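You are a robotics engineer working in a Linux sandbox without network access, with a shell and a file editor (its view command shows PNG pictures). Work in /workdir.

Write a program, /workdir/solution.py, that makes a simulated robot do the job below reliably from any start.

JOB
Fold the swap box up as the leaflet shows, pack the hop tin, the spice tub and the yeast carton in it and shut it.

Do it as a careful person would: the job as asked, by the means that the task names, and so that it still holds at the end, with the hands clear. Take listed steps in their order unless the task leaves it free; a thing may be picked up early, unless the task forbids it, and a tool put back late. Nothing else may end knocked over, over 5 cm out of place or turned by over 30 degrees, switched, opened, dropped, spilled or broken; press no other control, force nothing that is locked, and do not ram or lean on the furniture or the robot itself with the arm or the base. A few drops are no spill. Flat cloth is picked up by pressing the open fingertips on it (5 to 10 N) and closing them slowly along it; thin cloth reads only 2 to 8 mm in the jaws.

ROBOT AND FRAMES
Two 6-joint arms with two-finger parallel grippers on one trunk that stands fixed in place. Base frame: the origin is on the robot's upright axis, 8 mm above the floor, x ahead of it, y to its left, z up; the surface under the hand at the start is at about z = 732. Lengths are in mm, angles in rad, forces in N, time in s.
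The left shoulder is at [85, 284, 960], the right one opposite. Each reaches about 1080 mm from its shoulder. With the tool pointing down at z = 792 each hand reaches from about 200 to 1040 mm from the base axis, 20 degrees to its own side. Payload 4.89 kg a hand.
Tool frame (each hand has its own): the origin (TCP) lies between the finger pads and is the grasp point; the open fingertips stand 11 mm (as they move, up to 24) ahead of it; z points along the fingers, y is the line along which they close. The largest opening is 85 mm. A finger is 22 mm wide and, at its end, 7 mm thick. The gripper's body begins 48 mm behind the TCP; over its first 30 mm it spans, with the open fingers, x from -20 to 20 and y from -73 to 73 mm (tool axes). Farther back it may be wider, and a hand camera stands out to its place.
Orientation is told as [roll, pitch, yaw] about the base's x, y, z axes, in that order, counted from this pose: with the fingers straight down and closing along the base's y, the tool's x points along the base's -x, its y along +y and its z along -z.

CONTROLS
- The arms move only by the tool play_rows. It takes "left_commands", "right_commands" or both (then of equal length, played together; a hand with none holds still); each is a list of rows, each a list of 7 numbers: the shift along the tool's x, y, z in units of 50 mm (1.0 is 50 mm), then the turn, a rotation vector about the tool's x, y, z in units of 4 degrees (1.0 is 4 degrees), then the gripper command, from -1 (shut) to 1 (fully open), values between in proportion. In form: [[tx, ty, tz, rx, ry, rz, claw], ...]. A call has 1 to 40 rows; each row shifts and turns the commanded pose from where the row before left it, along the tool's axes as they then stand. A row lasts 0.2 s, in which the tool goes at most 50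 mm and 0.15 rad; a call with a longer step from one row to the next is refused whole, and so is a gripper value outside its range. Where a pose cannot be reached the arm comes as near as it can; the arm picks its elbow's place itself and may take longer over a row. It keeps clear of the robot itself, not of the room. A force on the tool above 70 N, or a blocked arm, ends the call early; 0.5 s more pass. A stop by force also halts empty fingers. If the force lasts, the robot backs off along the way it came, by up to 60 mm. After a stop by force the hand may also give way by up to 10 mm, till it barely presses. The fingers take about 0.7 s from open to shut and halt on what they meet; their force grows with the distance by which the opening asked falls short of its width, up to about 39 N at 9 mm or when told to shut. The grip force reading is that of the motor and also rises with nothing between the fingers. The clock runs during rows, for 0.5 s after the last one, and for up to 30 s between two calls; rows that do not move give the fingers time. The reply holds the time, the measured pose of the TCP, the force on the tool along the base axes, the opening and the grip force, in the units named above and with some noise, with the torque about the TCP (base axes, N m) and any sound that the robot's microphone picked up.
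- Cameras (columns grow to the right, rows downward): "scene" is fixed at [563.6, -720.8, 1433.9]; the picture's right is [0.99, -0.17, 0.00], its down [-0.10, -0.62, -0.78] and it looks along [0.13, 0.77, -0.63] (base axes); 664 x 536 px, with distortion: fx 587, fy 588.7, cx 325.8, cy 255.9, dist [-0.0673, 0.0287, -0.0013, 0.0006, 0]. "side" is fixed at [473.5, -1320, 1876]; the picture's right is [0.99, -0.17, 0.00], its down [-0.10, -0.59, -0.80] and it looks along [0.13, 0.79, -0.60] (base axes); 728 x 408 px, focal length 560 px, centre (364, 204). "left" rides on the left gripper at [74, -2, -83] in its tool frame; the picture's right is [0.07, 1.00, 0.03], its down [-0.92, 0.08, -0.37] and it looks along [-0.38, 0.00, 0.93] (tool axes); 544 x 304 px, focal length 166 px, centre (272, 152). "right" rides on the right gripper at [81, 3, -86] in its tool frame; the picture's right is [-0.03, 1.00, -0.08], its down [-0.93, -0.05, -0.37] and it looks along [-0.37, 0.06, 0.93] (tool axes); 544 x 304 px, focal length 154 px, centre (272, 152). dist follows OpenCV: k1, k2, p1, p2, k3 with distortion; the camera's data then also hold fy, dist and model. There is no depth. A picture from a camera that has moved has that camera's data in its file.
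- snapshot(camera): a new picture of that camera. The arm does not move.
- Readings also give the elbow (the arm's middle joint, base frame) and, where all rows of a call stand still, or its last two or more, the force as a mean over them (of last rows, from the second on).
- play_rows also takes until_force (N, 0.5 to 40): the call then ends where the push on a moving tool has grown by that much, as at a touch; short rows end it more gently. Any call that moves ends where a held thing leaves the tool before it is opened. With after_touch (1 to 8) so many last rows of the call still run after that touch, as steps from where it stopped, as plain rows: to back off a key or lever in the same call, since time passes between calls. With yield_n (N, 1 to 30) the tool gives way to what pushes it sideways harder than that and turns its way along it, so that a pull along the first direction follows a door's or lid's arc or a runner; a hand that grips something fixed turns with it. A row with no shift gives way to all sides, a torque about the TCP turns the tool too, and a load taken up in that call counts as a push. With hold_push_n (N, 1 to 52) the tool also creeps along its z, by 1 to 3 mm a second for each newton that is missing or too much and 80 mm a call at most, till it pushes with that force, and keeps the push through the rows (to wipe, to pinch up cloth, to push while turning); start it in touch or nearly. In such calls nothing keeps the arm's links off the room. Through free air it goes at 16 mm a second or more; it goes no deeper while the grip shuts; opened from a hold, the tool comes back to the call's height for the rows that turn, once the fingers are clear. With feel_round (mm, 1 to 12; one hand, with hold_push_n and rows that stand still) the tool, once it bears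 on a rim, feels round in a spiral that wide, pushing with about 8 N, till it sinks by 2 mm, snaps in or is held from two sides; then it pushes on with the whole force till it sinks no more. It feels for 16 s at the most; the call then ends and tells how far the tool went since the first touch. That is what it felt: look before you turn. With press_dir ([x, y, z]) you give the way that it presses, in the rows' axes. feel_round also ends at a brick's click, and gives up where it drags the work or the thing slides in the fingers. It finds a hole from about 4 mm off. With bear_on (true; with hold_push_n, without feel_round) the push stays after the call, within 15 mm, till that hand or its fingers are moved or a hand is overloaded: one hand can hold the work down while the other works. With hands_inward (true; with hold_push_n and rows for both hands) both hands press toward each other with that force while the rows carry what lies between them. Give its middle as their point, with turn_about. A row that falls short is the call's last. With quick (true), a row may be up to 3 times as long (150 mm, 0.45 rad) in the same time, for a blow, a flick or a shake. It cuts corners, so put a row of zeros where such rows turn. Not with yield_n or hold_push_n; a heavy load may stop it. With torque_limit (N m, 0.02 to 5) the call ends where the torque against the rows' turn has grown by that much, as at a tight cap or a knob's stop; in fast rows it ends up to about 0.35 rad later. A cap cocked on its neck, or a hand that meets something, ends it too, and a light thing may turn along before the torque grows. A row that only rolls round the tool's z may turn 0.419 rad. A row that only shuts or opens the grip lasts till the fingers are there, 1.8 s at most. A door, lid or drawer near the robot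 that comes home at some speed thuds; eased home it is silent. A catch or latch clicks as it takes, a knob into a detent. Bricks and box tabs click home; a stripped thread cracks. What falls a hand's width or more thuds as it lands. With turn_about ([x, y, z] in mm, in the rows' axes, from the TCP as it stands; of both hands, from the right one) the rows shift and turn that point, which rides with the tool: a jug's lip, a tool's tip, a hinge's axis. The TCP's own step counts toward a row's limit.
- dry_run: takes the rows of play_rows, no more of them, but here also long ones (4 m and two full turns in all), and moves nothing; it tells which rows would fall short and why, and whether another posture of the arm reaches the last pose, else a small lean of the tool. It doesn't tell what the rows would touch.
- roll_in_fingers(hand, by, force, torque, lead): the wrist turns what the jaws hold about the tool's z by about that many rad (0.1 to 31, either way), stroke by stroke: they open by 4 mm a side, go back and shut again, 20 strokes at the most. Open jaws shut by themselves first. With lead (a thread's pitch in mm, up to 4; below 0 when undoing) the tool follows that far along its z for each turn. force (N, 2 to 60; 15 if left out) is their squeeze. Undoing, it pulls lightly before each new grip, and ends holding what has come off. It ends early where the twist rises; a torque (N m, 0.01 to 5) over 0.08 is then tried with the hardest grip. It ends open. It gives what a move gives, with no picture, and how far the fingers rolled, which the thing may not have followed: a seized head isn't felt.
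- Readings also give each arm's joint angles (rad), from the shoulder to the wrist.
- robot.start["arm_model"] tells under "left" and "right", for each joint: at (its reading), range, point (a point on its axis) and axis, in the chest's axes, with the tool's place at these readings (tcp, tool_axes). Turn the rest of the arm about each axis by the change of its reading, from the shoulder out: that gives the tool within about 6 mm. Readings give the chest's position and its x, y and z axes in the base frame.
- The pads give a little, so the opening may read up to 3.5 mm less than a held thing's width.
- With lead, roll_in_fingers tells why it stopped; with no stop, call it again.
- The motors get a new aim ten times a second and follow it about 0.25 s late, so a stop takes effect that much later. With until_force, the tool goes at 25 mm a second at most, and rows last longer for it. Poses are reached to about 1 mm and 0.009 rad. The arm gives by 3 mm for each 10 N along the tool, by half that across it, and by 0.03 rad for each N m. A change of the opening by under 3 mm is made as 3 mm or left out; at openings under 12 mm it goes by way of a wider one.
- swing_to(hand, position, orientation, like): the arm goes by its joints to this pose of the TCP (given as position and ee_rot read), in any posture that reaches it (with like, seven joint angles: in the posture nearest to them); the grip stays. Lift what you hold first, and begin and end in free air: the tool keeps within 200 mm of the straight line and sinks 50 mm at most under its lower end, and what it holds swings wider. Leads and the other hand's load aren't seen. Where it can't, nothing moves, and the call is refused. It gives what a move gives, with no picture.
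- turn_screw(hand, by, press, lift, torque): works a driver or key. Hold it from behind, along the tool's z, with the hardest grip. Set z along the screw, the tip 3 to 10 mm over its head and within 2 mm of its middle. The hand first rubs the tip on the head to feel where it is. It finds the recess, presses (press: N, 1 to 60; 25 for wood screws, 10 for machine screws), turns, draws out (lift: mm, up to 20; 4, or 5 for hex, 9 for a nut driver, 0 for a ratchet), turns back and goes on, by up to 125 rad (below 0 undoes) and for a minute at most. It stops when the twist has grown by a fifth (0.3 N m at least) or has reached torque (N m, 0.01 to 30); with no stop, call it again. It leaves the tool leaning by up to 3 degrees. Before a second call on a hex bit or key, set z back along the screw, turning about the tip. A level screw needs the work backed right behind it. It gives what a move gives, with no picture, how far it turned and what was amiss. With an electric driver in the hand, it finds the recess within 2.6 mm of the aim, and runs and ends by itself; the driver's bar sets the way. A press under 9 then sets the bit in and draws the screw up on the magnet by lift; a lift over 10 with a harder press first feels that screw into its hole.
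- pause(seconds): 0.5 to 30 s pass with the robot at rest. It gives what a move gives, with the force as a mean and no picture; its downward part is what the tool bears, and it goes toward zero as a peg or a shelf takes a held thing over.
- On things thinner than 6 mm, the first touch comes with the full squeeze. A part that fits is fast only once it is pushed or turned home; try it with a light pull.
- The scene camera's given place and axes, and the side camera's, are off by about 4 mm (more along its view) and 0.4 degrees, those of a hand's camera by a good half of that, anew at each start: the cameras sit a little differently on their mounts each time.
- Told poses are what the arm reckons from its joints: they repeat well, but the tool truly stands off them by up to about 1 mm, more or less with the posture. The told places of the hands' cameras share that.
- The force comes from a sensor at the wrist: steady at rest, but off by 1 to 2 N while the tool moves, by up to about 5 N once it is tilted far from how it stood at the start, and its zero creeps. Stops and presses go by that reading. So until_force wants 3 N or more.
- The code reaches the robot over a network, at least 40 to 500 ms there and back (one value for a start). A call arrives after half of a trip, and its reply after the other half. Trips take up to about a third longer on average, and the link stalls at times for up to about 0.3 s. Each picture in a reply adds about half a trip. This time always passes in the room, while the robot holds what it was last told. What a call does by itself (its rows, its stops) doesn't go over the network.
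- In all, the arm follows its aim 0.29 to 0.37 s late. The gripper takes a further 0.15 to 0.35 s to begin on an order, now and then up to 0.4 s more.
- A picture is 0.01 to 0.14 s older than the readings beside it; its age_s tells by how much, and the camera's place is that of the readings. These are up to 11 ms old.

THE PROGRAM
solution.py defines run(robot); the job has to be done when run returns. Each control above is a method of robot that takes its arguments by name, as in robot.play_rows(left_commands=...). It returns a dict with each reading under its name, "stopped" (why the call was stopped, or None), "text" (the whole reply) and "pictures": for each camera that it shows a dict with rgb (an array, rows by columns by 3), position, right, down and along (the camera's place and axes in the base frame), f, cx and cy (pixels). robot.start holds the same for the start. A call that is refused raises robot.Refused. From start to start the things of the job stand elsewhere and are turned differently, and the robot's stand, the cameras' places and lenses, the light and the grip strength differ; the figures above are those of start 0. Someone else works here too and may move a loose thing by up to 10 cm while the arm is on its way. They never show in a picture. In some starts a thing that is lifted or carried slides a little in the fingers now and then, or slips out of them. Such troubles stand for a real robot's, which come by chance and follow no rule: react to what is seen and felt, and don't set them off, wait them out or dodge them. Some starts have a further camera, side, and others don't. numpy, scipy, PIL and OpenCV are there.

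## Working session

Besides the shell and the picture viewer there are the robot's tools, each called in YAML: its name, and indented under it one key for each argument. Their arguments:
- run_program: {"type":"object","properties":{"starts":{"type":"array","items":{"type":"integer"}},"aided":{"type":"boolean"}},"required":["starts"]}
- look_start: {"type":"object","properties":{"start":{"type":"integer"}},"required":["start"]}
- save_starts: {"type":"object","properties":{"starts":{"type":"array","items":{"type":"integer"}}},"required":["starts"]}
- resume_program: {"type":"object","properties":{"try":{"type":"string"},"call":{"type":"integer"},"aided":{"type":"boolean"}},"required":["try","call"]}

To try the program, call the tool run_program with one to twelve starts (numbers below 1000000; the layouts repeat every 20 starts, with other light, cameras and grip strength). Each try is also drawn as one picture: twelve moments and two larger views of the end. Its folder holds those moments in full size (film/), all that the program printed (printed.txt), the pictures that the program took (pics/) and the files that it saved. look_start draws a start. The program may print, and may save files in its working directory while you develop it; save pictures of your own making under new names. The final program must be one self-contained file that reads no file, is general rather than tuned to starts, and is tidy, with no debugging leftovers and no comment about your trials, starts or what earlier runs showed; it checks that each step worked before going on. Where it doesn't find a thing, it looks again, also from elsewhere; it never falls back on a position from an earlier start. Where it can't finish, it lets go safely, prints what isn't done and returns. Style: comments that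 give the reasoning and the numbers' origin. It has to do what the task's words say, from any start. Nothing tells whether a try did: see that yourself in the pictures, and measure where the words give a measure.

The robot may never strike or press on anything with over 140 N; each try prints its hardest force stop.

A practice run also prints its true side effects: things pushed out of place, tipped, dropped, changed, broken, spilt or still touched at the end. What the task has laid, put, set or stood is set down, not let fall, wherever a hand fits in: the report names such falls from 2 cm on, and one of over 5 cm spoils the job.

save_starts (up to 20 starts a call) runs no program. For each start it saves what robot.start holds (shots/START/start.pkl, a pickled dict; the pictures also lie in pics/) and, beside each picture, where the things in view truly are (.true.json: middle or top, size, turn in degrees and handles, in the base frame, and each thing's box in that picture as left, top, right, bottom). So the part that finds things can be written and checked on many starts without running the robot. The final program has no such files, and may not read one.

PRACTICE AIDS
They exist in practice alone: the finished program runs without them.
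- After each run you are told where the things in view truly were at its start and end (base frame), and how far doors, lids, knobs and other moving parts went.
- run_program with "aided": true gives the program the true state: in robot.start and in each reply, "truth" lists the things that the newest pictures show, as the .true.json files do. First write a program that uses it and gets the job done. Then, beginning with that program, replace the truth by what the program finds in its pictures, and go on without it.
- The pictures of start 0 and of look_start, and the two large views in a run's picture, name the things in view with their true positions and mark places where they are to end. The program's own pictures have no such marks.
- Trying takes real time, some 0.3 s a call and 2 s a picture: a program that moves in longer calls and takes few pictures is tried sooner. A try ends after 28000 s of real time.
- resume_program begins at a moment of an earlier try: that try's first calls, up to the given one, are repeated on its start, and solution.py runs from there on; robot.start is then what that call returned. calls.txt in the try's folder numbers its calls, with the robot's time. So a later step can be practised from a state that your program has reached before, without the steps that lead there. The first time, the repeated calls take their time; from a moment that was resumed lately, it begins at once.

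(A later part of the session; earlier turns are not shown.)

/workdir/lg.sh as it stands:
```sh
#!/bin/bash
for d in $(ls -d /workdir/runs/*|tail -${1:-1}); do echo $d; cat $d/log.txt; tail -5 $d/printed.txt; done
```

run_program:
  starts: [40,41,42,43,44,45,46,47,48,49]
  aided: true

```text
start 40: the program ran to its end; ended at 47 s after 32 calls; force stops 0; side effects: none; picture: runs/040_start40/film.png
truly, at the start (base frame, mm): swap box middle [659.0, 117.0, 734.0], turned -140.0 degrees; hop tin middle [678.0, 395.0, 743.0], turned 141.0 degrees; swap box inside top [660.0, 116.0, 735.0], turned -140.0 degrees; spice tub middle [574.0, 366.0, 743.0], turned 111.0 degrees; yeast carton middle [729.0, -290.0, 742.0], turned 155.0 degrees; swap box inner wall middle [551.0, 245.0, 734.0], turned to -0.0 degrees (shut 90.0, open 0.0); swap box right back ear middle [643.0, -38.0, 734.0], turned to 0.0 degrees (shut 90.0, open 0.0); swap box wall top middle [570.0, 222.0, 734.0], turned to -0.0 degrees (shut 90.0, open 0.0); swap box right side middle [573.0, 44.0, 734.0], turned to -0.0 degrees (shut 90.0, open 0.0); swap box front wall middle [589.0, 200.0, 734.0], turned to -0.0 degrees (shut 90.0, open 0.0); swap box left front ear middle [676.0, 272.0, 734.0], turned to -0.0 degrees (shut 90.0, open 0.0); swap box right lid wing middle [720.0, -113.0, 734.0], turned to 0.0 degrees (shut 90.0, open 0.0); swap box right front ear middle [504.0, 126.0, 734.0], turned to -0.0 degrees (shut 90.0, open 0.0); swap box back wall middle [729.0, 34.0, 734.0], turned to -0.0 degrees (shut 90.0, open 0.0); swap box lid middle [796.0, -44.0, 734.0], turned to 0.0 degrees (shut 90.0, open 0.0); swap box left side middle [746.0, 190.0, 734.0],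 turned to -0.0 degrees (shut 90.0, open 0.0)
truly, at the end (base frame, mm): swap box middle [659.0, 117.0, 734.0], turned -140.0 degrees; hop tin middle [678.0, 395.0, 743.0], turned 141.0 degrees; swap box inside top [660.0, 116.0, 735.0], turned -140.0 degrees; spice tub middle [574.0, 366.0, 743.0], turned 111.0 degrees; yeast carton middle [729.0, -290.0, 742.0], turned 155.0 degrees; empty beer bottle middle [718.0, -464.0, 847.0], turned 107.0 degrees; swap box inner wall middle [551.0, 245.0, 734.0], turned to -0.0 degrees (shut 90.0, open 0.0); swap box wall top middle [570.0, 222.0, 734.0], turned to -0.0 degrees (shut 90.0, open 0.0); swap box left front ear middle [676.0, 272.0, 734.0], turned to -0.0 degrees (shut 90.0, open 0.0); swap box front wall middle [589.0, 200.0, 734.0], turned to -0.0 degrees (shut 90.0, open 0.0); swap box right front ear middle [504.0, 126.0, 734.0], turned to -0.0 degrees (shut 90.0, open 0.0)
truly, parts that move: swap box inner wall turns from 90 (shut) to 0 (open) degrees: -0 at the start, -0 to -0 on the way, -0 at the end; swap box right back ear turns from 90 (shut) to 0 (open) degrees: 0 at the start, 0 to 0 on the way, 0 at the end; swap box wall top turns from 90 (shut) to 0 (open) degrees: -0 at the start, -0 to -0 on the way, -0 at the end; swap box right side turns from 90 (shut) to 0 (open) degrees: -0 at the start, -0 to -0 on the way, -0 at the end; swap box front wall turns from 90 (shut) to 0 (open) degrees: -0 at the start, -0 to -0 on the way, -0 at the end; swap box left front ear turns from 90 (shut) to 0 (open) degrees: -0 at the start, -0 to -0 on the way, -0 at the end; swap box right lid wing turns from 90 (shut) to 0 (open) degrees: 0 at the start, 0 to 0 on the way, 0 at the end; swap box right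 front ear turns from 90 (shut) to 0 (open) degrees: -0 at the start, -0 to -0 on the way, -0 at the end

start 41: the program ran to its end; ended at 46 s after 32 calls; force stops 0; side effects: none; picture: runs/040_start41/film.png
truly, at the start (base frame, mm): swap box middle [629.0, 36.0, 737.0], turned -157.0 degrees; hop tin middle [570.0, 422.0, 747.0], turned 108.0 degrees; swap box inside top [630.0, 35.0, 739.0], turned -157.0 degrees; spice tub middle [719.0, 303.0, 747.0], turned 117.0 degrees; yeast carton middle [848.0, -360.0, 746.0], turned 137.0 degrees; swap box right lid wing middle [618.0, -201.0, 737.0], turned to 0.0 degrees (shut 90.0, open 0.0); swap box right back ear middle [567.0, -107.0, 737.0], turned to 0.0 degrees (shut 90.0, open 0.0); swap box lid middle [711.0, -159.0, 737.0], turned to 0.0 degrees (shut 90.0, open 0.0); swap box back wall middle [671.0, -64.0, 737.0], turned to -0.0 degrees (shut 90.0, open 0.0); swap box right side middle [525.0, -8.0, 737.0], turned to -0.0 degrees (shut 90.0, open 0.0); swap box lid flap middle [749.0, -249.0, 737.0], turned to 0.0 degrees (shut 90.0, open 0.0); swap box inner wall middle [565.0, 191.0, 737.0], turned to -0.0 degrees (shut 90.0, open 0.0); swap box wall top middle [576.0, 164.0, 737.0], turned to -0.0 degrees (shut 90.0, open 0.0); swap box left lid wing middle [807.0, -122.0, 737.0], turned to 0.0 degrees (shut 90.0, open 0.0); swap box left front ear middle [692.0, 179.0, 737.0], turned to -0.0 degrees (shut 90.0, open 0.0); swap box left back ear middle [775.0, -19.0, 737.0], turned to 0.0 degrees (shut 90.0, open 0.0)
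truly, at the end (base frame, mm): swap box middle [629.0, 36.0, 737.0], turned -157.0 degrees; hop tin middle [570.0, 422.0, 747.0], turned 108.0 degrees; swap box inside top [630.0, 35.0, 739.0], turned -157.0 degrees; spice tub middle [719.0, 303.0, 747.0], turned 117.0 degrees; yeast carton middle [848.0, -360.0, 746.0], turned 137.0 degrees; swap box inner wall middle [565.0, 191.0, 737.0], turned to -0.0 degrees (shut 90.0, open 0.0); swap box right lid wing middle [618.0, -201.0, 737.0], turned to 0.0 degrees (shut 90.0, open 0.0); swap box wall top middle [576.0, 164.0, 737.0], turned to -0.0 degrees (shut 90.0, open 0.0); swap box lid flap middle [749.0, -249.0, 737.0], turned to 0.0 degrees (shut 90.0, open 0.0); screen cleaner middle [850.0, 462.0, 806.0], turned 159.0 degrees; swap box left front ear middle [692.0, 179.0, 737.0], turned to -0.0 degrees (shut 90.0, open 0.0); swap box front wall middle [588.0, 136.0, 737.0], turned to -0.0 degrees (shut 90.0, open 0.0)
truly, parts that move: swap box right lid wing turns from 90 (shut) to 0 (open) degrees: 0 at the start, 0 to 0 on the way, 0 at the end; swap box right back ear turns from 90 (shut) to 0 (open) degrees: 0 at the start, 0 to 0 on the way, 0 at the end; swap box lid turns from 90 (shut) to 0 (open) degrees: 0 at the start, 0 to 0 on the way, 0 at the end; swap box back wall turns from 90 (shut) to 0 (open) degrees: -0 at the start, -0 to -0 on the way, -0 at the end; swap box right side turns from 90 (shut) to 0 (open) degrees: -0 at the start, -0 to -0 on the way, -0 at the end; swap box lid flap turns from 90 (shut) to 0 (open) degrees: 0 at the start, 0 to 0 on the way, 0 at the end; swap box inner wall turns from 90 (shut) to 0 (open) degrees: -0 at the start, -0 to -0 on the way, -0 at the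 end; swap box wall top turns from 90 (shut) to 0 (open) degrees: -0 at the start, -0 to -0 on the way, -0 at the end

start 42: the program ran to its end; ended at 45 s after 32 calls; force stops 0; side effects: none; picture: runs/040_start42/film.png
truly, at the start (base frame, mm): swap box middle [561.0, -7.0, 738.0], turned -27.0 degrees; hop tin middle [473.0, 452.0, 747.0], turned 119.0 degrees; swap box inside top [562.0, -5.0, 739.0], turned -27.0 degrees; spice tub middle [681.0, -217.0, 747.0], turned 115.0 degrees; yeast carton middle [425.0, 267.0, 747.0], turned -53.0 degrees; marmalade jar middle [621.0, 602.0, 790.0], turned 113.0 degrees; swap box front wall middle [512.0, -103.0, 738.0], turned to -0.0 degrees (shut 90.0, open 0.0); swap box wall top middle [498.0, -129.0, 738.0], turned to -0.0 degrees (shut 90.0, open 0.0); swap box lid flap middle [703.0, 269.0, 738.0], turned to 0.0 degrees (shut 90.0, open 0.0); swap box right front ear middle [613.0, -154.0, 738.0], turned to -0.0 degrees (shut 90.0, open 0.0); swap box inner wall middle [485.0, -156.0, 738.0], turned to -0.0 degrees (shut 90.0, open 0.0); swap box left lid wing middle [568.0, 231.0, 738.0], turned to 0.0 degrees (shut 90.0, open 0.0); swap box right side middle [662.0, -58.0, 738.0], turned to -0.0 degrees (shut 90.0, open 0.0); swap box left front ear middle [412.0, -51.0, 738.0], turned to -0.0 degrees (shut 90.0, open 0.0); swap box lid middle [658.0, 181.0, 738.0], turned to 0.0 degrees (shut 90.0, open 0.0); swap box left side middle [461.0, 45.0, 738.0], turned to -0.0 degrees (shut 90.0, open 0.0)
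truly, at the end (base frame, mm): swap box middle [561.0, -7.0, 738.0], turned -27.0 degrees; hop tin middle [473.0, 452.0, 747.0], turned 119.0 degrees; swap box inside top [562.0, -5.0, 739.0], turned -27.0 degrees; spice tub middle [630.0, -271.0, 747.0], turned 116.0 degrees; yeast carton middle [425.0, 267.0, 747.0], turned -53.0 degrees; marmalade jar middle [621.0, 602.0, 790.0], turned 113.0 degrees; swap box left lid wing middle [568.0, 231.0, 738.0], turned to 0.0 degrees (shut 90.0, open 0.0); swap box lid flap middle [703.0, 269.0, 738.0], turned to 0.0 degrees (shut 90.0, open 0.0); swap box lid middle [658.0, 181.0, 738.0], turned to 0.0 degrees (shut 90.0, open 0.0); swap box inner wall middle [485.0, -156.0, 738.0], turned to -0.0 degrees (shut 90.0, open 0.0); swap box right front ear middle [613.0, -154.0, 738.0], turned to -0.0 degrees (shut 90.0, open 0.0); swap box left back ear middle [510.0, 141.0, 738.0], turned to 0.0 degrees (shut 90.0, open 0.0); swap box wall top middle [498.0, -129.0, 738.0], turned to -0.0 degrees (shut 90.0, open 0.0)
truly, parts that move: swap box front wall turns from 90 (shut) to 0 (open) degrees: -0 at the start, -0 to -0 on the way, -0 at the end; swap box wall top turns from 90 (shut) to 0 (open) degrees: -0 at the start, -0 to -0 on the way, -0 at the end; swap box lid flap turns from 90 (shut) to 0 (open) degrees: 0 at the start, 0 to 0 on the way, 0 at the end; swap box right front ear turns from 90 (shut) to 0 (open) degrees: -0 at the start, -0 to -0 on the way, -0 at the end; swap box inner wall turns from 90 (shut) to 0 (open) degrees: -0 at the start, -0 to -0 on the way, -0 at the end; swap box left lid wing turns from 90 (shut) to 0 (open) degrees: 0 at the start, 0 to 0 on the way, 0 at the end; swap box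 right side turns from 90 (shut) to 0 (open) degrees: -0 at the start, -0 to -0 on the way, -0 at the end; swap box left front ear turns from 90 (shut) to 0 (open) degrees: -0 at the start, -0 to -0 on the way, -0 at the end

start 43: the program ran to its end; ended at 43 s after 32 calls; force stops 0; side effects: none; picture: runs/040_start43/film.png
truly, at the start (base frame, mm): swap box middle [568.0, 27.0, 751.0], turned -160.0 degrees; hop tin middle [486.0, 364.0, 760.0], turned 44.0 degrees; swap box inside top [568.0, 26.0, 753.0], turned -160.0 degrees; spice tub middle [503.0, -379.0, 760.0], turned 165.0 degrees; yeast carton middle [632.0, 408.0, 760.0], turned -14.0 degrees; swap box right lid wing middle [546.0, -210.0, 751.0], turned to 0.0 degrees (shut 90.0, open 0.0); swap box lid middle [641.0, -171.0, 751.0], turned to 0.0 degrees (shut 90.0, open 0.0); swap box right back ear middle [499.0, -113.0, 751.0], turned to 0.0 degrees (shut 90.0, open 0.0); swap box lid flap middle [675.0, -263.0, 751.0], turned to 0.0 degrees (shut 90.0, open 0.0); swap box back wall middle [605.0, -74.0, 751.0], turned to -0.0 degrees (shut 90.0, open 0.0); swap box left lid wing middle [738.0, -138.0, 751.0], turned to 0.0 degrees (shut 90.0, open 0.0); swap box inner wall middle [510.0, 184.0, 751.0], turned to -0.0 degrees (shut 90.0, open 0.0); swap box left back ear middle [711.0, -34.0, 751.0], turned to 0.0 degrees (shut 90.0, open 0.0); marmalade jar middle [678.0, 524.0, 804.0], turned -156.0 degrees; swap box right side middle [462.0, -12.0, 751.0], turned to -0.0 degrees (shut 90.0, open 0.0); swap box wall top middle [520.0, 157.0, 751.0], turned to -0.0 degrees (shut 90.0, open 0.0)
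truly, at the end (base frame, mm): swap box middle [568.0, 27.0, 751.0], turned -160.0 degrees; hop tin middle [486.0, 364.0, 760.0], turned 44.0 degrees; swap box inside top [568.0, 26.0, 753.0], turned -160.0 degrees; spice tub middle [503.0, -379.0, 760.0], turned 165.0 degrees; yeast carton middle [632.0, 408.0, 760.0], turned -14.0 degrees; marmalade jar middle [678.0, 524.0, 804.0], turned -156.0 degrees; bag of trail mix middle [441.0, -574.0, 845.0], turned 81.0 degrees; swap box right lid wing middle [546.0, -210.0, 751.0], turned to 0.0 degrees (shut 90.0, open 0.0); swap box lid flap middle [675.0, -263.0, 751.0], turned to 0.0 degrees (shut 90.0, open 0.0); swap box inner wall middle [510.0, 184.0, 751.0], turned to -0.0 degrees (shut 90.0, open 0.0); swap box wall top middle [520.0, 157.0, 751.0], turned to -0.0 degrees (shut 90.0, open 0.0); swap box lid middle [641.0, -171.0, 751.0], turned to 0.0 degrees (shut 90.0, open 0.0); swap box left front ear middle [636.0, 167.0, 751.0], turned to -0.0 degrees (shut 90.0, open 0.0); swap box front wall middle [530.0, 129.0, 751.0], turned to -0.0 degrees (shut 90.0, open 0.0); swap box right back ear middle [499.0, -113.0, 751.0], turned to 0.0 degrees (shut 90.0, open 0.0)
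truly, parts that move: swap box right lid wing turns from 90 (shut) to 0 (open) degrees: 0 at the start, 0 to 0 on the way, 0 at the end; swap box lid turns from 90 (shut) to 0 (open) degrees: 0 at the start, 0 to 0 on the way, 0 at the end; swap box right back ear turns from 90 (shut) to 0 (open) degrees: 0 at the start, 0 to 0 on the way, 0 at the end; swap box lid flap turns from 90 (shut) to 0 (open) degrees: 0 at the start, 0 to 0 on the way, 0 at the end; swap box back wall turns from 90 (shut) to 0 (open) degrees: -0 at the start, -0 to -0 on the way, -0 at the end; swap box left lid wing turns from 90 (shut) to 0 (open) degrees: 0 at the start, 0 to 0 on the way, 0 at the end; swap box inner wall turns from 90 (shut) to 0 (open) degrees: -0 at the start, -0 to -0 on the way, -0 at the end; swap box left back ear turns from 90 (shut) to 0 (open) degrees: 0 at the start, 0 to 0 on the way, 0 at the end

start 44: the program ran to its end; ended at 48 s after 32 calls; force stops 0; side effects: none; picture: runs/040_start44/film.png
truly, at the start (base frame, mm): swap box middle [587.0, 218.0, 740.0], turned -158.0 degrees; hop tin middle [579.0, -231.0, 750.0], turned -29.0 degrees; swap box inside top [588.0, 216.0, 742.0], turned -158.0 degrees; spice tub middle [414.0, 458.0, 751.0], turned -161.0 degrees; yeast carton middle [639.0, 656.0, 749.0], turned 153.0 degrees; swap box right lid wing middle [571.0, -19.0, 740.0], turned to 0.0 degrees (shut 90.0, open 0.0); swap box lid middle [665.0, 22.0, 740.0], turned to 0.0 degrees (shut 90.0, open 0.0); swap box lid flap middle [702.0, -70.0, 740.0], turned to 0.0 degrees (shut 90.0, open 0.0); swap box back wall middle [627.0, 117.0, 740.0], turned to -0.0 degrees (shut 90.0, open 0.0); swap box left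 lid wing middle [762.0, 56.0, 740.0], turned to 0.0 degrees (shut 90.0, open 0.0); swap box right back ear middle [522.0, 76.0, 740.0], turned to 0.0 degrees (shut 90.0, open 0.0); swap box inner wall middle [525.0, 374.0, 740.0], turned to -0.0 degrees (shut 90.0, open 0.0); swap box wall top middle [536.0, 346.0, 740.0], turned to -0.0 degrees (shut 90.0, open 0.0); swap box right front ear middle [442.0, 276.0, 740.0], turned to -0.0 degrees (shut 90.0, open 0.0); swap box front wall middle [547.0, 319.0, 740.0], turned to -0.0 degrees (shut 90.0, open 0.0); swap box left back ear middle [732.0, 160.0, 740.0], turned to 0.0 degrees (shut 90.0, open 0.0)
truly, at the end (base frame, mm): swap box middle [587.0, 218.0, 740.0], turned -158.0 degrees; hop tin middle [579.0, -231.0, 750.0], turned -29.0 degrees; swap box inside top [588.0, 216.0, 742.0], turned -158.0 degrees; spice tub middle [414.0, 458.0, 751.0], turned -161.0 degrees; yeast carton middle [639.0, 656.0, 749.0], turned 153.0 degrees; swap box inner wall middle [525.0, 374.0, 740.0], turned to -0.0 degrees (shut 90.0, open 0.0); swap box wall top middle [536.0, 346.0, 740.0], turned to -0.0 degrees (shut 90.0, open 0.0); swap box front wall middle [547.0, 319.0, 740.0], turned to -0.0 degrees (shut 90.0, open 0.0); swap box left front ear middle [652.0, 360.0, 740.0], turned to -0.0 degrees (shut 90.0, open 0.0); swap box right front ear middle [442.0, 276.0, 740.0], turned to -0.0 degrees (shut 90.0, open 0.0); swap box left side middle [692.0, 260.0, 740.0], turned to -0.0 degrees (shut 90.0, open 0.0); swap box right side middle [482.0, 176.0, 740.0], turned to -0.0 degrees (shut 90.0, open 0.0); leaflet middle [887.0, 266.0, 871.0], turned -86.0 degrees
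truly, parts that move: swap box right lid wing turns from 90 (shut) to 0 (open) degrees: 0 at the start, 0 to 0 on the way, 0 at the end; swap box lid turns from 90 (shut) to 0 (open) degrees: 0 at the start, 0 to 0 on the way, 0 at the end; swap box lid flap turns from 90 (shut) to 0 (open) degrees: 0 at the start, 0 to 0 on the way, 0 at the end; swap box back wall turns from 90 (shut) to 0 (open) degrees: -0 at the start, -0 to -0 on the way, -0 at the end; swap box left lid wing turns from 90 (shut) to 0 (open) degrees: 0 at the start, 0 to 0 on the way, 0 at the end; swap box right back ear turns from 90 (shut) to 0 (open) degrees: 0 at the start, 0 to 0 on the way, 0 at the end; swap box inner wall turns from 90 (shut) to 0 (open) degrees: -0 at the start, -0 to -0 on the way, -0 at the end; swap box wall top turns from 90 (shut) to 0 (open) degrees: -0 at the start, -0 to -0 on the way, -0 at the end

start 45: the program ran to its end; ended at 46 s after 32 calls; force stops 0; side effects: none; picture: runs/040_start45/film.png
truly, at the start (base frame, mm): swap box middle [542.0, 6.0, 736.0], turned -25.0 degrees; hop tin middle [634.0, 414.0, 747.0], turned 8.0 degrees; swap box inside top [542.0, 8.0, 738.0], turned -25.0 degrees; spice tub middle [701.0, -253.0, 746.0], turned -43.0 degrees; yeast carton middle [537.0, 519.0, 745.0], turned -12.0 degrees; swap box right front ear middle [598.0, -139.0, 736.0], turned to -0.0 degrees (shut 90.0, open 0.0); swap box front wall middle [496.0, -92.0, 736.0], turned to -0.0 degrees (shut 90.0, open 0.0); swap box wall top middle [483.0, -119.0, 736.0], turned to -0.0 degrees (shut 90.0, open 0.0); swap box inner wall middle [471.0, -146.0, 736.0], turned to -0.0 degrees (shut 90.0, open 0.0); swap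 box right side middle [644.0, -42.0, 736.0], turned to -0.0 degrees (shut 90.0, open 0.0); swap box left front ear middle [394.0, -43.0, 736.0], turned to -0.0 degrees (shut 90.0, open 0.0); swap box left lid wing middle [540.0, 244.0, 736.0], turned to 0.0 degrees (shut 90.0, open 0.0); swap box left side middle [439.0, 54.0, 736.0], turned to -0.0 degrees (shut 90.0, open 0.0); swap box lid flap middle [673.0, 287.0, 736.0], turned to 0.0 degrees (shut 90.0, open 0.0); swap box right back ear middle [690.0, 56.0, 736.0], turned to 0.0 degrees (shut 90.0, open 0.0); swap box back wall middle [587.0, 104.0, 736.0], turned to -0.0 degrees (shut 90.0, open 0.0)
truly, at the end (base frame, mm): swap box middle [542.0, 6.0, 736.0], turned -25.0 degrees; hop tin middle [634.0, 414.0, 747.0], turned 8.0 degrees; swap box inside top [542.0, 8.0, 738.0], turned -25.0 degrees; spice tub middle [642.0, -272.0, 746.0], turned -46.0 degrees; yeast carton middle [537.0, 519.0, 745.0], turned -12.0 degrees; swap box left lid wing middle [540.0, 244.0, 736.0], turned to 0.0 degrees (shut 90.0, open 0.0); swap box lid flap middle [673.0, 287.0, 736.0], turned to 0.0 degrees (shut 90.0, open 0.0); swap box lid middle [631.0, 198.0, 736.0], turned to 0.0 degrees (shut 90.0, open 0.0); disc case middle [729.0, 650.0, 797.0], turned 145.0 degrees; swap box left back ear middle [485.0, 152.0, 736.0], turned to 0.0 degrees (shut 90.0, open 0.0); swap box inner wall middle [471.0, -146.0, 736.0], turned to -0.0 degrees (shut 90.0, open 0.0); swap box right front ear middle [598.0, -139.0, 736.0], turned to -0.0 degrees (shut 90.0, open 0.0); swap box wall top middle [483.0, -119.0, 736.0], turned to -0.0 degrees (shut 90.0, open 0.0)
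truly, parts that move: swap box right front ear turns from 90 (shut) to 0 (open) degrees: -0 at the start, -0 to -0 on the way, -0 at the end; swap box front wall turns from 90 (shut) to 0 (open) degrees: -0 at the start, -0 to -0 on the way, -0 at the end; swap box wall top turns from 90 (shut) to 0 (open) degrees: -0 at the start, -0 to -0 on the way, -0 at the end; swap box inner wall turns from 90 (shut) to 0 (open) degrees: -0 at the start, -0 to -0 on the way, -0 at the end; swap box right side turns from 90 (shut) to 0 (open) degrees: -0 at the start, -0 to -0 on the way, -0 at the end; swap box left front ear turns from 90 (shut) to 0 (open) degrees: -0 at the start, -0 to -0 on the way, -0 at the end; swap box left lid wing turns from 90 (shut) to 0 (open) degrees: 0 at the start, 0 to 0 on the way, 0 at the end; swap box left side turns from 90 (shut) to 0 (open) degrees: -0 at the start, -0 to -0 on the way, -0 at the end

start 46: the program ran to its end; ended at 56 s after 32 calls; force stops 0; side effects: none; picture: runs/040_start46/film.png
truly, at the start (base frame, mm): swap box middle [788.0, 97.0, 745.0], turned -178.0 degrees; hop tin middle [788.0, -437.0, 755.0], turned -143.0 degrees; swap box inside top [788.0, 95.0, 747.0], turned -178.0 degrees; spice tub middle [699.0, 404.0, 754.0], turned -45.0 degrees; yeast carton middle [831.0, 387.0, 754.0], turned 122.0 degrees; swap box right lid wing middle [692.0, -121.0, 745.0], turned to 0.0 degrees (shut 90.0, open 0.0); swap box right back ear middle [678.0, -14.0, 745.0], turned to 0.0 degrees (shut 90.0, open 0.0); swap box right front ear middle [671.0, 201.0, 745.0], turned to -0.0 degrees (shut 90.0, open 0.0); screen cleaner middle [712.0, 559.0, 814.0], turned -47.0 degrees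; swap box lid middle [794.0, -114.0, 745.0], turned to 0.0 degrees (shut 90.0, open 0.0); swap box right side middle [674.0, 93.0, 745.0], turned to -0.0 degrees (shut 90.0, open 0.0); swap box inner wall middle [782.0, 264.0, 745.0], turned to -0.0 degrees (shut 90.0, open 0.0); swap box lid flap middle [797.0, -213.0, 745.0], turned to 0.0 degrees (shut 90.0, open 0.0); swap box back wall middle [791.0, -11.0, 745.0], turned to -0.0 degrees (shut 90.0, open 0.0); swap box wall top middle [783.0, 235.0, 745.0], turned to -0.0 degrees (shut 90.0, open 0.0); swap box front wall middle [784.0, 205.0, 745.0], turned to -0.0 degrees (shut 90.0, open 0.0)
truly, at the end (base frame, mm): swap box middle [788.0, 97.0, 745.0], turned -178.0 degrees; hop tin middle [788.0, -437.0, 755.0], turned -143.0 degrees; swap box inside top [788.0, 95.0, 747.0], turned -178.0 degrees; spice tub middle [699.0, 404.0, 754.0], turned -45.0 degrees; yeast carton middle [831.0, 387.0, 754.0], turned 122.0 degrees; screen cleaner middle [712.0, 559.0, 814.0], turned -47.0 degrees; swap box right front ear middle [671.0, 201.0, 745.0], turned to -0.0 degrees (shut 90.0, open 0.0); swap box inner wall middle [782.0, 264.0, 745.0], turned to -0.0 degrees (shut 90.0, open 0.0); swap box wall top middle [783.0, 235.0, 745.0], turned to -0.0 degrees (shut 90.0, open 0.0)
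truly, parts that move: swap box right lid wing turns from 90 (shut) to 0 (open) degrees: 0 at the start, 0 to 0 on the way, 0 at the end; swap box right back ear turns from 90 (shut) to 0 (open) degrees: 0 at the start, 0 to 0 on the way, 0 at the end; swap box right front ear turns from 90 (shut) to 0 (open) degrees: -0 at the start, -0 to -0 on the way, -0 at the end; swap box lid turns from 90 (shut) to 0 (open) degrees: 0 at the start, 0 to 0 on the way, 0 at the end; swap box right side turns from 90 (shut) to 0 (open) degrees: -0 at the start, -0 to -0 on the way, -0 at the end; swap box inner wall turns from 90 (shut) to 0 (open) degrees: -0 at the start, -0 to -0 on the way, -0 at the end; swap box lid flap turns from 90 (shut) to 0 (open) degrees: 0 at the start, 0 to 0 on the way, 0 at the end; swap box back wall turns from 90 (shut) to 0 (open) degrees: -0 at the start, -0 to -0 on the way, -0 at the end

start 47: the program ran to its end; ended at 50 s after 32 calls; force stops 0; side effects: none; picture: runs/040_start47/film.png
truly, at the start (base frame, mm): swap box middle [654.0, -229.0, 749.0], turned 31.0 degrees; hop tin middle [907.0, 169.0, 758.0], turned 85.0 degrees; swap box inside top [653.0, -227.0, 750.0], turned 31.0 degrees; spice tub middle [516.0, -501.0, 757.0], turned -171.0 degrees; yeast carton middle [712.0, 118.0, 757.0], turned -27.0 degrees; swap box left side middle [557.0, -288.0, 749.0], turned to 0.0 degrees (shut 90.0, open 0.0); swap box left front ear middle [613.0, -379.0, 749.0], turned to -0.0 degrees (shut 90.0, open 0.0); swap box left back ear middle [501.0, -196.0, 749.0], turned to 0.0 degrees (shut 90.0, open 0.0); swap box right lid wing middle [630.0, 8.0, 749.0], turned to 0.0 degrees (shut 90.0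, open 0.0); swap box lid flap middle [493.0, 36.0, 749.0], turned to 0.0 degrees (shut 90.0, open 0.0); swap box front wall middle [710.0, -321.0, 749.0], turned to -0.0 degrees (shut 90.0, open 0.0); swap box wall top middle [726.0, -347.0, 749.0], turned to -0.0 degrees (shut 90.0, open 0.0); swap box inner wall middle [741.0, -372.0, 749.0], turned to -0.0 degrees (shut 90.0, open 0.0); swap box lid middle [544.0, -48.0, 749.0], turned to -0.0 degrees (shut 90.0, open 0.0); swap box back wall middle [597.0, -136.0, 749.0], turned to -0.0 degrees (shut 90.0, open 0.0); winter ale bottle middle [851.0, 299.0, 863.0], turned -22.0 degrees
truly, at the end (base frame, mm): swap box middle [654.0, -229.0, 749.0], turned 31.0 degrees; hop tin middle [907.0, 169.0, 758.0], turned 85.0 degrees; swap box inside top [653.0, -227.0, 750.0], turned 31.0 degrees; spice tub middle [516.0, -501.0, 757.0], turned -171.0 degrees; yeast carton middle [712.0, 118.0, 757.0], turned -27.0 degrees; winter ale bottle middle [851.0, 299.0, 863.0], turned -22.0 degrees; swap box left front ear middle [613.0, -379.0, 749.0], turned to -0.0 degrees (shut 90.0, open 0.0); swap box left side middle [557.0, -288.0, 749.0], turned to 0.0 degrees (shut 90.0, open 0.0); swap box front wall middle [710.0, -321.0, 749.0], turned to -0.0 degrees (shut 90.0, open 0.0); swap box wall top middle [726.0, -347.0, 749.0], turned to -0.0 degrees (shut 90.0, open 0.0); swap box inner wall middle [741.0, -372.0, 749.0], turned to -0.0 degrees (shut 90.0, open 0.0); swap box left back ear middle [501.0, -196.0, 749.0], turned to 0.0 degrees (shut 90.0, open 0.0); disc case middle [1154.0, 125.0, 810.0], turned -172.0 degrees; swap box back wall middle [597.0, -136.0, 749.0], turned to -0.0 degrees (shut 90.0,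 open 0.0); swap box right front ear middle [806.0, -262.0, 749.0], turned to -0.0 degrees (shut 90.0, open 0.0)
truly, parts that move: swap box left side turns from 90 (shut) to 0 (open) degrees: 0 at the start, 0 to 0 on the way, 0 at the end; swap box left front ear turns from 90 (shut) to 0 (open) degrees: -0 at the start, -0 to -0 on the way, -0 at the end; swap box left back ear turns from 90 (shut) to 0 (open) degrees: 0 at the start, 0 to 0 on the way, 0 at the end; swap box right lid wing turns from 90 (shut) to 0 (open) degrees: 0 at the start, 0 to 0 on the way, 0 at the end; swap box lid flap turns from 90 (shut) to 0 (open) degrees: 0 at the start, 0 to 0 on the way, 0 at the end; swap box front wall turns from 90 (shut) to 0 (open) degrees: -0 at the start, -0 to -0 on the way, -0 at the end; swap box wall top turns from 90 (shut) to 0 (open) degrees: -0 at the start, -0 to -0 on the way, -0 at the end; swap box inner wall turns from 90 (shut) to 0 (open) degrees: -0 at the start, -0 to -0 on the way, -0 at the end

start 48: the program ran to its end; ended at 58 s after 32 calls; force stops 0; side effects: none; picture: runs/040_start48/film.png
truly, at the start (base frame, mm): swap box middle [550.0, 97.0, 746.0], turned 160.0 degrees; hop tin middle [654.0, 445.0, 756.0], turned -150.0 degrees; swap box inside top [549.0, 95.0, 747.0], turned 160.0 degrees; spice tub middle [498.0, -459.0, 755.0], turned 137.0 degrees; yeast carton middle [630.0, 365.0, 755.0], turned -114.0 degrees; swap box left lid wing middle [572.0, -140.0, 746.0], turned to 0.0 degrees (shut 90.0, open 0.0); swap box left back ear middle [619.0, -43.0, 746.0], turned to 0.0 degrees (shut 90.0, open 0.0); swap box back wall middle [513.0, -5.0, 746.0], turned to -0.0 degrees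 (shut 90.0, open 0.0); swap box lid middle [477.0, -102.0, 746.0], turned to 0.0 degrees (shut 90.0, open 0.0); swap box left side middle [656.0, 58.0, 746.0], turned to -0.0 degrees (shut 90.0, open 0.0); swap box lid flap middle [443.0, -194.0, 746.0], turned to 0.0 degrees (shut 90.0, open 0.0); swap box inner wall middle [608.0, 254.0, 746.0], turned to -0.0 degrees (shut 90.0, open 0.0); swap box right lid wing middle [380.0, -70.0, 746.0], turned to 0.0 degrees (shut 90.0, open 0.0); swap box right back ear middle [407.0, 35.0, 746.0], turned to 0.0 degrees (shut 90.0, open 0.0); swap box wall top middle [597.0, 226.0, 746.0], turned to -0.0 degrees (shut 90.0, open 0.0); winter ale bottle middle [818.0, 504.0, 860.0], turned 159.0 degrees
truly, at the end (base frame, mm): swap box middle [550.0, 97.0, 746.0], turned 160.0 degrees; hop tin middle [654.0, 445.0, 756.0], turned -150.0 degrees; swap box inside top [549.0, 95.0, 747.0], turned 160.0 degrees; spice tub middle [498.0, -459.0, 755.0], turned 137.0 degrees; yeast carton middle [705.0, 324.0, 755.0], turned -112.0 degrees; marmalade jar middle [633.0, -525.0, 798.0], turned -180.0 degrees; swap box inner wall middle [608.0, 254.0, 746.0], turned to -0.0 degrees (shut 90.0, open 0.0); swap box right front ear middle [481.0, 237.0, 746.0], turned to -0.0 degrees (shut 90.0, open 0.0); swap box wall top middle [597.0, 226.0, 746.0], turned to -0.0 degrees (shut 90.0, open 0.0); winter ale bottle middle [818.0, 504.0, 860.0], turned 159.0 degrees; swap box front wall middle [587.0, 198.0, 746.0], turned to -0.0 degrees (shut 90.0, open 0.0); swap box lid flap middle [443.0, -194.0, 746.0], turned to 0.0 degrees (shut 90.0, open 0.0); swap box left lid wing middle [572.0, -140.0, 746.0], turned to 0.0 degrees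 (shut 90.0, open 0.0); swap box right side middle [444.0, 136.0, 746.0], turned to -0.0 degrees (shut 90.0, open 0.0); swap box left front ear middle [693.0, 159.0, 746.0], turned to -0.0 degrees (shut 90.0, open 0.0)
truly, parts that move: swap box left lid wing turns from 90 (shut) to 0 (open) degrees: 0 at the start, 0 to 0 on the way, 0 at the end; swap box left back ear turns from 90 (shut) to 0 (open) degrees: 0 at the start, 0 to 0 on the way, 0 at the end; swap box back wall turns from 90 (shut) to 0 (open) degrees: -0 at the start, -0 to -0 on the way, -0 at the end; swap box lid turns from 90 (shut) to 0 (open) degrees: 0 at the start, 0 to 0 on the way, 0 at the end; swap box left side turns from 90 (shut) to 0 (open) degrees: -0 at the start, -0 to -0 on the way, -0 at the end; swap box lid flap turns from 90 (shut) to 0 (open) degrees: 0 at the start, 0 to 0 on the way, 0 at the end; swap box inner wall turns from 90 (shut) to 0 (open) degrees: -0 at the start, -0 to -0 on the way, -0 at the end; swap box right lid wing turns from 90 (shut) to 0 (open) degrees: 0 at the start, 0 to 0 on the way, 0 at the end

start 49: the program ran to its end; ended at 52 s after 32 calls; force stops 0; side effects: none; picture: runs/040_start49/film.png
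truly, at the start (base frame, mm): swap box middle [573.0, 107.0, 744.0], turned 180.0 degrees; hop tin middle [662.0, -287.0, 752.0], turned 64.0 degrees; swap box inside top [573.0, 105.0, 745.0], turned 180.0 degrees; spice tub middle [723.0, 284.0, 754.0], turned 62.0 degrees; yeast carton middle [584.0, 375.0, 753.0], turned -66.0 degrees; swap box lid flap middle [572.0, -203.0, 744.0], turned to 0.0 degrees (shut 90.0, open 0.0); swap box inner wall middle [574.0, 274.0, 744.0], turned to -0.0 degrees (shut 90.0, open 0.0); swap box lid middle [572.0, -105.0, 744.0], turned to 0.0 degrees (shut 90.0, open 0.0); swap box left lid wing middle [675.0, -108.0, 744.0], turned to 0.0 degrees (shut 90.0, open 0.0); swap box wall top middle [574.0, 245.0, 744.0], turned to -0.0 degrees (shut 90.0, open 0.0); swap box right front ear middle [461.0, 215.0, 744.0], turned to -0.0 degrees (shut 90.0, open 0.0); swap box front wall middle [574.0, 215.0, 744.0], turned to -0.0 degrees (shut 90.0, open 0.0); swap box right lid wing middle [470.0, -107.0, 744.0], turned to 0.0 degrees (shut 90.0, open 0.0); swap box back wall middle [573.0, -2.0, 744.0], turned to -0.0 degrees (shut 90.0, open 0.0); swap box left back ear middle [686.0, -1.0, 744.0], turned to 0.0 degrees (shut 90.0, open 0.0); swap box left front ear middle [687.0, 214.0, 744.0], turned to -0.0 degrees (shut 90.0, open 0.0)
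truly, at the end (base frame, mm): swap box middle [573.0, 107.0, 744.0], turned 180.0 degrees; hop tin middle [662.0, -287.0, 752.0], turned 64.0 degrees; swap box inside top [573.0, 105.0, 745.0], turned 180.0 degrees; spice tub middle [723.0, 284.0, 754.0], turned 62.0 degrees; yeast carton middle [584.0, 375.0, 753.0], turned -66.0 degrees; swap box inner wall middle [574.0, 274.0, 744.0], turned to -0.0 degrees (shut 90.0, open 0.0); swap box wall top middle [574.0, 245.0, 744.0], turned to -0.0 degrees (shut 90.0, open 0.0); swap box front wall middle [574.0, 215.0, 744.0], turned to -0.0 degrees (shut 90.0, open 0.0); swap box lid flap middle [572.0, -203.0, 744.0], turned to 0.0 degrees (shut 90.0, open 0.0); swap box right front ear middle [461.0, 215.0, 744.0], turned to -0.0 degrees (shut 90.0, open 0.0); winter ale bottle middle [835.0, 510.0, 858.0], turned 62.0 degrees; swap box left front ear middle [687.0, 214.0, 744.0], turned to -0.0 degrees (shut 90.0, open 0.0); swap box lid middle [572.0, -105.0, 744.0], turned to 0.0 degrees (shut 90.0, open 0.0)
truly, parts that move: swap box lid flap turns from 90 (shut) to 0 (open) degrees: 0 at the start, 0 to 0 on the way, 0 at the end; swap box inner wall turns from 90 (shut) to 0 (open) degrees: -0 at the start, -0 to -0 on the way, -0 at the end; swap box lid turns from 90 (shut) to 0 (open) degrees: 0 at the start, 0 to 0 on the way, 0 at the end; swap box left lid wing turns from 90 (shut) to 0 (open) degrees: 0 at the start, 0 to 0 on the way, 0 at the end; swap box wall top turns from 90 (shut) to 0 (open) degrees: -0 at the start, -0 to -0 on the way, -0 at the end; swap box right front ear turns from 90 (shut) to 0 (open) degrees: -0 at the start, -0 to -0 on the way, -0 at the end; swap box front wall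 turns from 90 (shut) to 0 (open) degrees: -0 at the start, -0 to -0 on the way, -0 at the end; swap box right lid wing turns from 90 (shut) to 0 (open) degrees: 0 at the start, 0 to 0 on the way, 0 at the end
```

```bash
cd /workdir; ./lg.sh 10 | sed "s/joints allow a turn about the tool's z of//g; s/np.float64//g" | cut -c1-150
```

```text
/workdir/runs/040_start40
0 [((1.0), (0.005)), ((1.1), (0.004))] ["left : [3.84, -2.094]", "right : [3.491, -2.618]"]
85 [((0.8), (0.003)), ((0.5), (0.003))] ["left : [5.411, -0.524]", "right : [4.887, -1.047]"]
-85 [((0.9), (0.002)), ((0.8), (0.002))] ["left : [2.443, -3.491]", "right : [1.92, -4.014]"]
hop tin [678.0, 395.0, 743.0] [678.0, 395.0, 743.0]
spice tub [574.0, 366.0, 743.0] [574.0, 366.0, 743.0]
yeast carton [729.0, -290.0, 742.0] [729.0, -290.0, 742.0]
/workdir/runs/040_start41
0 [((1.1), (0.007)), ((0.4), (0.004))] ["left : [3.665, -2.269]", "right : [3.316, -2.793]"]
85 [((0.9), (0.002)), ((0.5), (0.005))] ["left : [5.236, -0.698]", "right : [4.712, -1.222]"]
-85 [((0.9), (0.006)), ((0.6), (0.004))] ["left : [2.269, -3.665]", "right : [1.745, -4.189]"]
hop tin [570.0, 422.0, 747.0] [570.0, 422.0, 747.0]
spice tub [719.0, 303.0, 747.0] [719.0, 303.0, 747.0]
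yeast carton [848.0, -360.0, 746.0] [848.0, -360.0, 746.0]
/workdir/runs/040_start42
0 [((1.1), (0.002)), ((0.7), (0.005))] ["left : [2.618, -3.316]", "right : [2.094, -3.84]"]
85 [((1.2), (0.004)), ((0.6), (0.005))] ["left : [1.222, -4.887]", "right : [0.524, -5.411]"]
-85 [((0.8), (0.003)), ((0.7), (0.002))] ["left : [4.189, -1.92]", "right : [3.491, -2.443]"]
hop tin [473.0, 452.0, 747.0] [473.0, 452.0, 747.0]
spice tub [681.0, -217.0, 747.0] [640.0, -260.0, 747.0]
yeast carton [425.0, 267.0, 747.0] [425.0, 267.0, 747.0]
/workdir/runs/040_start43
0 [((1.3), (0.004)), ((0.3), (0.006))] ["left : [3.665, -2.269]", "right : [3.142, -2.793]"]
85 [((0.9), (0.003)), ((0.5), (0.004))] ["left : [5.236, -0.698]", "right : [4.712, -1.222]"]
-85 [((0.6), (0.002)), ((0.7), (0.003))] ["left : [2.269, -3.665]", "right : [1.745, -4.189]"]
hop tin [486.0, 364.0, 760.0] [486.0, 364.0, 760.0]
spice tub [503.0, -379.0, 760.0] [503.0, -379.0, 760.0]
yeast carton [632.0, 408.0, 760.0] [632.0, 408.0, 760.0]
/workdir/runs/040_start44
0 [((1.0), (0.003)), ((0.8), (0.003))] ["left : [3.316, -2.618]", "right : [2.967, -2.967]"]
85 [((0.9), (0.007)), ((0.6), (0.003))] ["left : [4.887, -1.047]", "right : [4.363, -1.571]"]
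-85 [((0.9), (0.004)), ((0.5), (0.002))] ["left : [1.92, -4.014]", "right : [1.396, -4.538]"]
hop tin [579.0, -231.0, 750.0] [579.0, -231.0, 750.0]
spice tub [414.0, 458.0, 751.0] [414.0, 458.0, 751.0]
yeast carton [639.0, 656.0, 749.0] [639.0, 656.0, 749.0]
/workdir/runs/040_start45
0 [((0.6), (0.002)), ((0.9), (0.006))] ["left : [2.618, -3.316]", "right : [2.094, -3.84]"]
85 [((0.7), (0.005)), ((0.6), (0.005))] ["left : [1.222, -4.887]", "right : [0.524, -5.411]"]
-85 [((1.0), (0.004)), ((0.5), (0.003))] ["left : [4.189, -1.92]", "right : [3.491, -2.443]"]
hop tin [634.0, 414.0, 747.0] [634.0, 414.0, 747.0]
spice tub [701.0, -253.0, 746.0] [642.0, -272.0, 746.0]
yeast carton [537.0, 519.0, 745.0] [537.0, 519.0, 745.0]
/workdir/runs/040_start46
0 [((0.7), (0.002)), ((0.9), (0.007))] ["left : [3.142, -2.793]", "right : [2.793, -3.142]"]
85 [((0.6), (0.003)), ((0.5), (0.006))] ["left : [4.712, -1.396]", "right : [4.363, -1.745]"]
-85 [((0.7), (0.005)), ((0.3), (0.003))] ["left : [1.745, -4.363]", "right : [1.396, -4.712]"]
hop tin [788.0, -437.0, 755.0] [788.0, -437.0, 755.0]
spice tub [699.0, 404.0, 754.0] [699.0, 404.0, 754.0]
yeast carton [831.0, 387.0, 754.0] [831.0, 387.0, 754.0]
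/workdir/runs/040_start47
0 [((0.2), (0.003)), ((0.4), (0.002))] ["left : [4.189, -1.92]", "right : [3.665, -2.443]"]
85 [((0.4), (0.004)), ((0.5), (0.004))] ["left : [2.618, -3.316]", "right : [2.094, -3.84]"]
-85 [((0.8), (0.0)), ((0.7), (0.0))] ["left : [5.585, -0.349]", "right : [5.061, -0.873]"]
   >> left hand out of reach, approached as far as the arm can: row 10 (row 10: joint 3 at its end (1 is at the shoulder); short by 40.0 mm and 0.0 ra
hop tin [907.0, 169.0, 758.0] [907.0, 169.0, 758.0]
   >> left hand out of reach, approached as far as the arm can: row 3 (row 3: joint 3 at its end (1 is at the shoulder); short by 39.0 mm and 0.0 rad)
spice tub [516.0, -501.0, 757.0] [516.0, -501.0, 757.0]
   >> left hand out of reach, approached as far as the arm can: row 1 (row 1: joint 3 at its end (1 is at the shoulder); short by 38.0 mm and 0.0 rad)
yeast carton [712.0, 118.0, 757.0] [712.0, 118.0, 757.0]
   >> left hand out of reach, approached as far as the arm can: row 3 (row 3: joint 3 at its end (1 is at the shoulder); short by 39.0 mm and 0.0 rad)
/workdir/runs/040_start48
0 [((0.7), (0.003)), ((0.8), (0.009))] ["left : [2.793, -3.142]", "right : [2.269, -3.665]"]
85 [((0.7), (0.004)), ((0.7), (0.003))] ["left : [4.363, -1.745]", "right : [3.665, -2.269]"]
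-85 [((0.7), (0.007)), ((0.8), (0.003))] ["left : [1.396, -4.712]", "right : [0.698, -5.236]"]
hop tin [654.0, 445.0, 756.0] [654.0, 445.0, 756.0]
spice tub [498.0, -459.0, 755.0] [498.0, -459.0, 755.0]
yeast carton [630.0, 365.0, 755.0] [705.0, 324.0, 755.0]
/workdir/runs/040_start49
0 [((0.7), (0.006)), ((0.9), (0.005))] ["left : [3.142, -2.793]", "right : [2.618, -3.316]"]
85 [((0.7), (0.003)), ((0.6), (0.001))] ["left : [4.712, -1.396]", "right : [4.189, -1.745]"]
-85 [((0.5), (0.005)), ((0.8), (0.003))] ["left : [1.745, -4.363]", "right : [1.222, -4.712]"]
hop tin [662.0, -287.0, 752.0] [662.0, -287.0, 752.0]
spice tub [723.0, 284.0, 754.0] [723.0, 284.0, 754.0]
yeast carton [584.0, 375.0, 753.0] [584.0, 375.0, 753.0]
```

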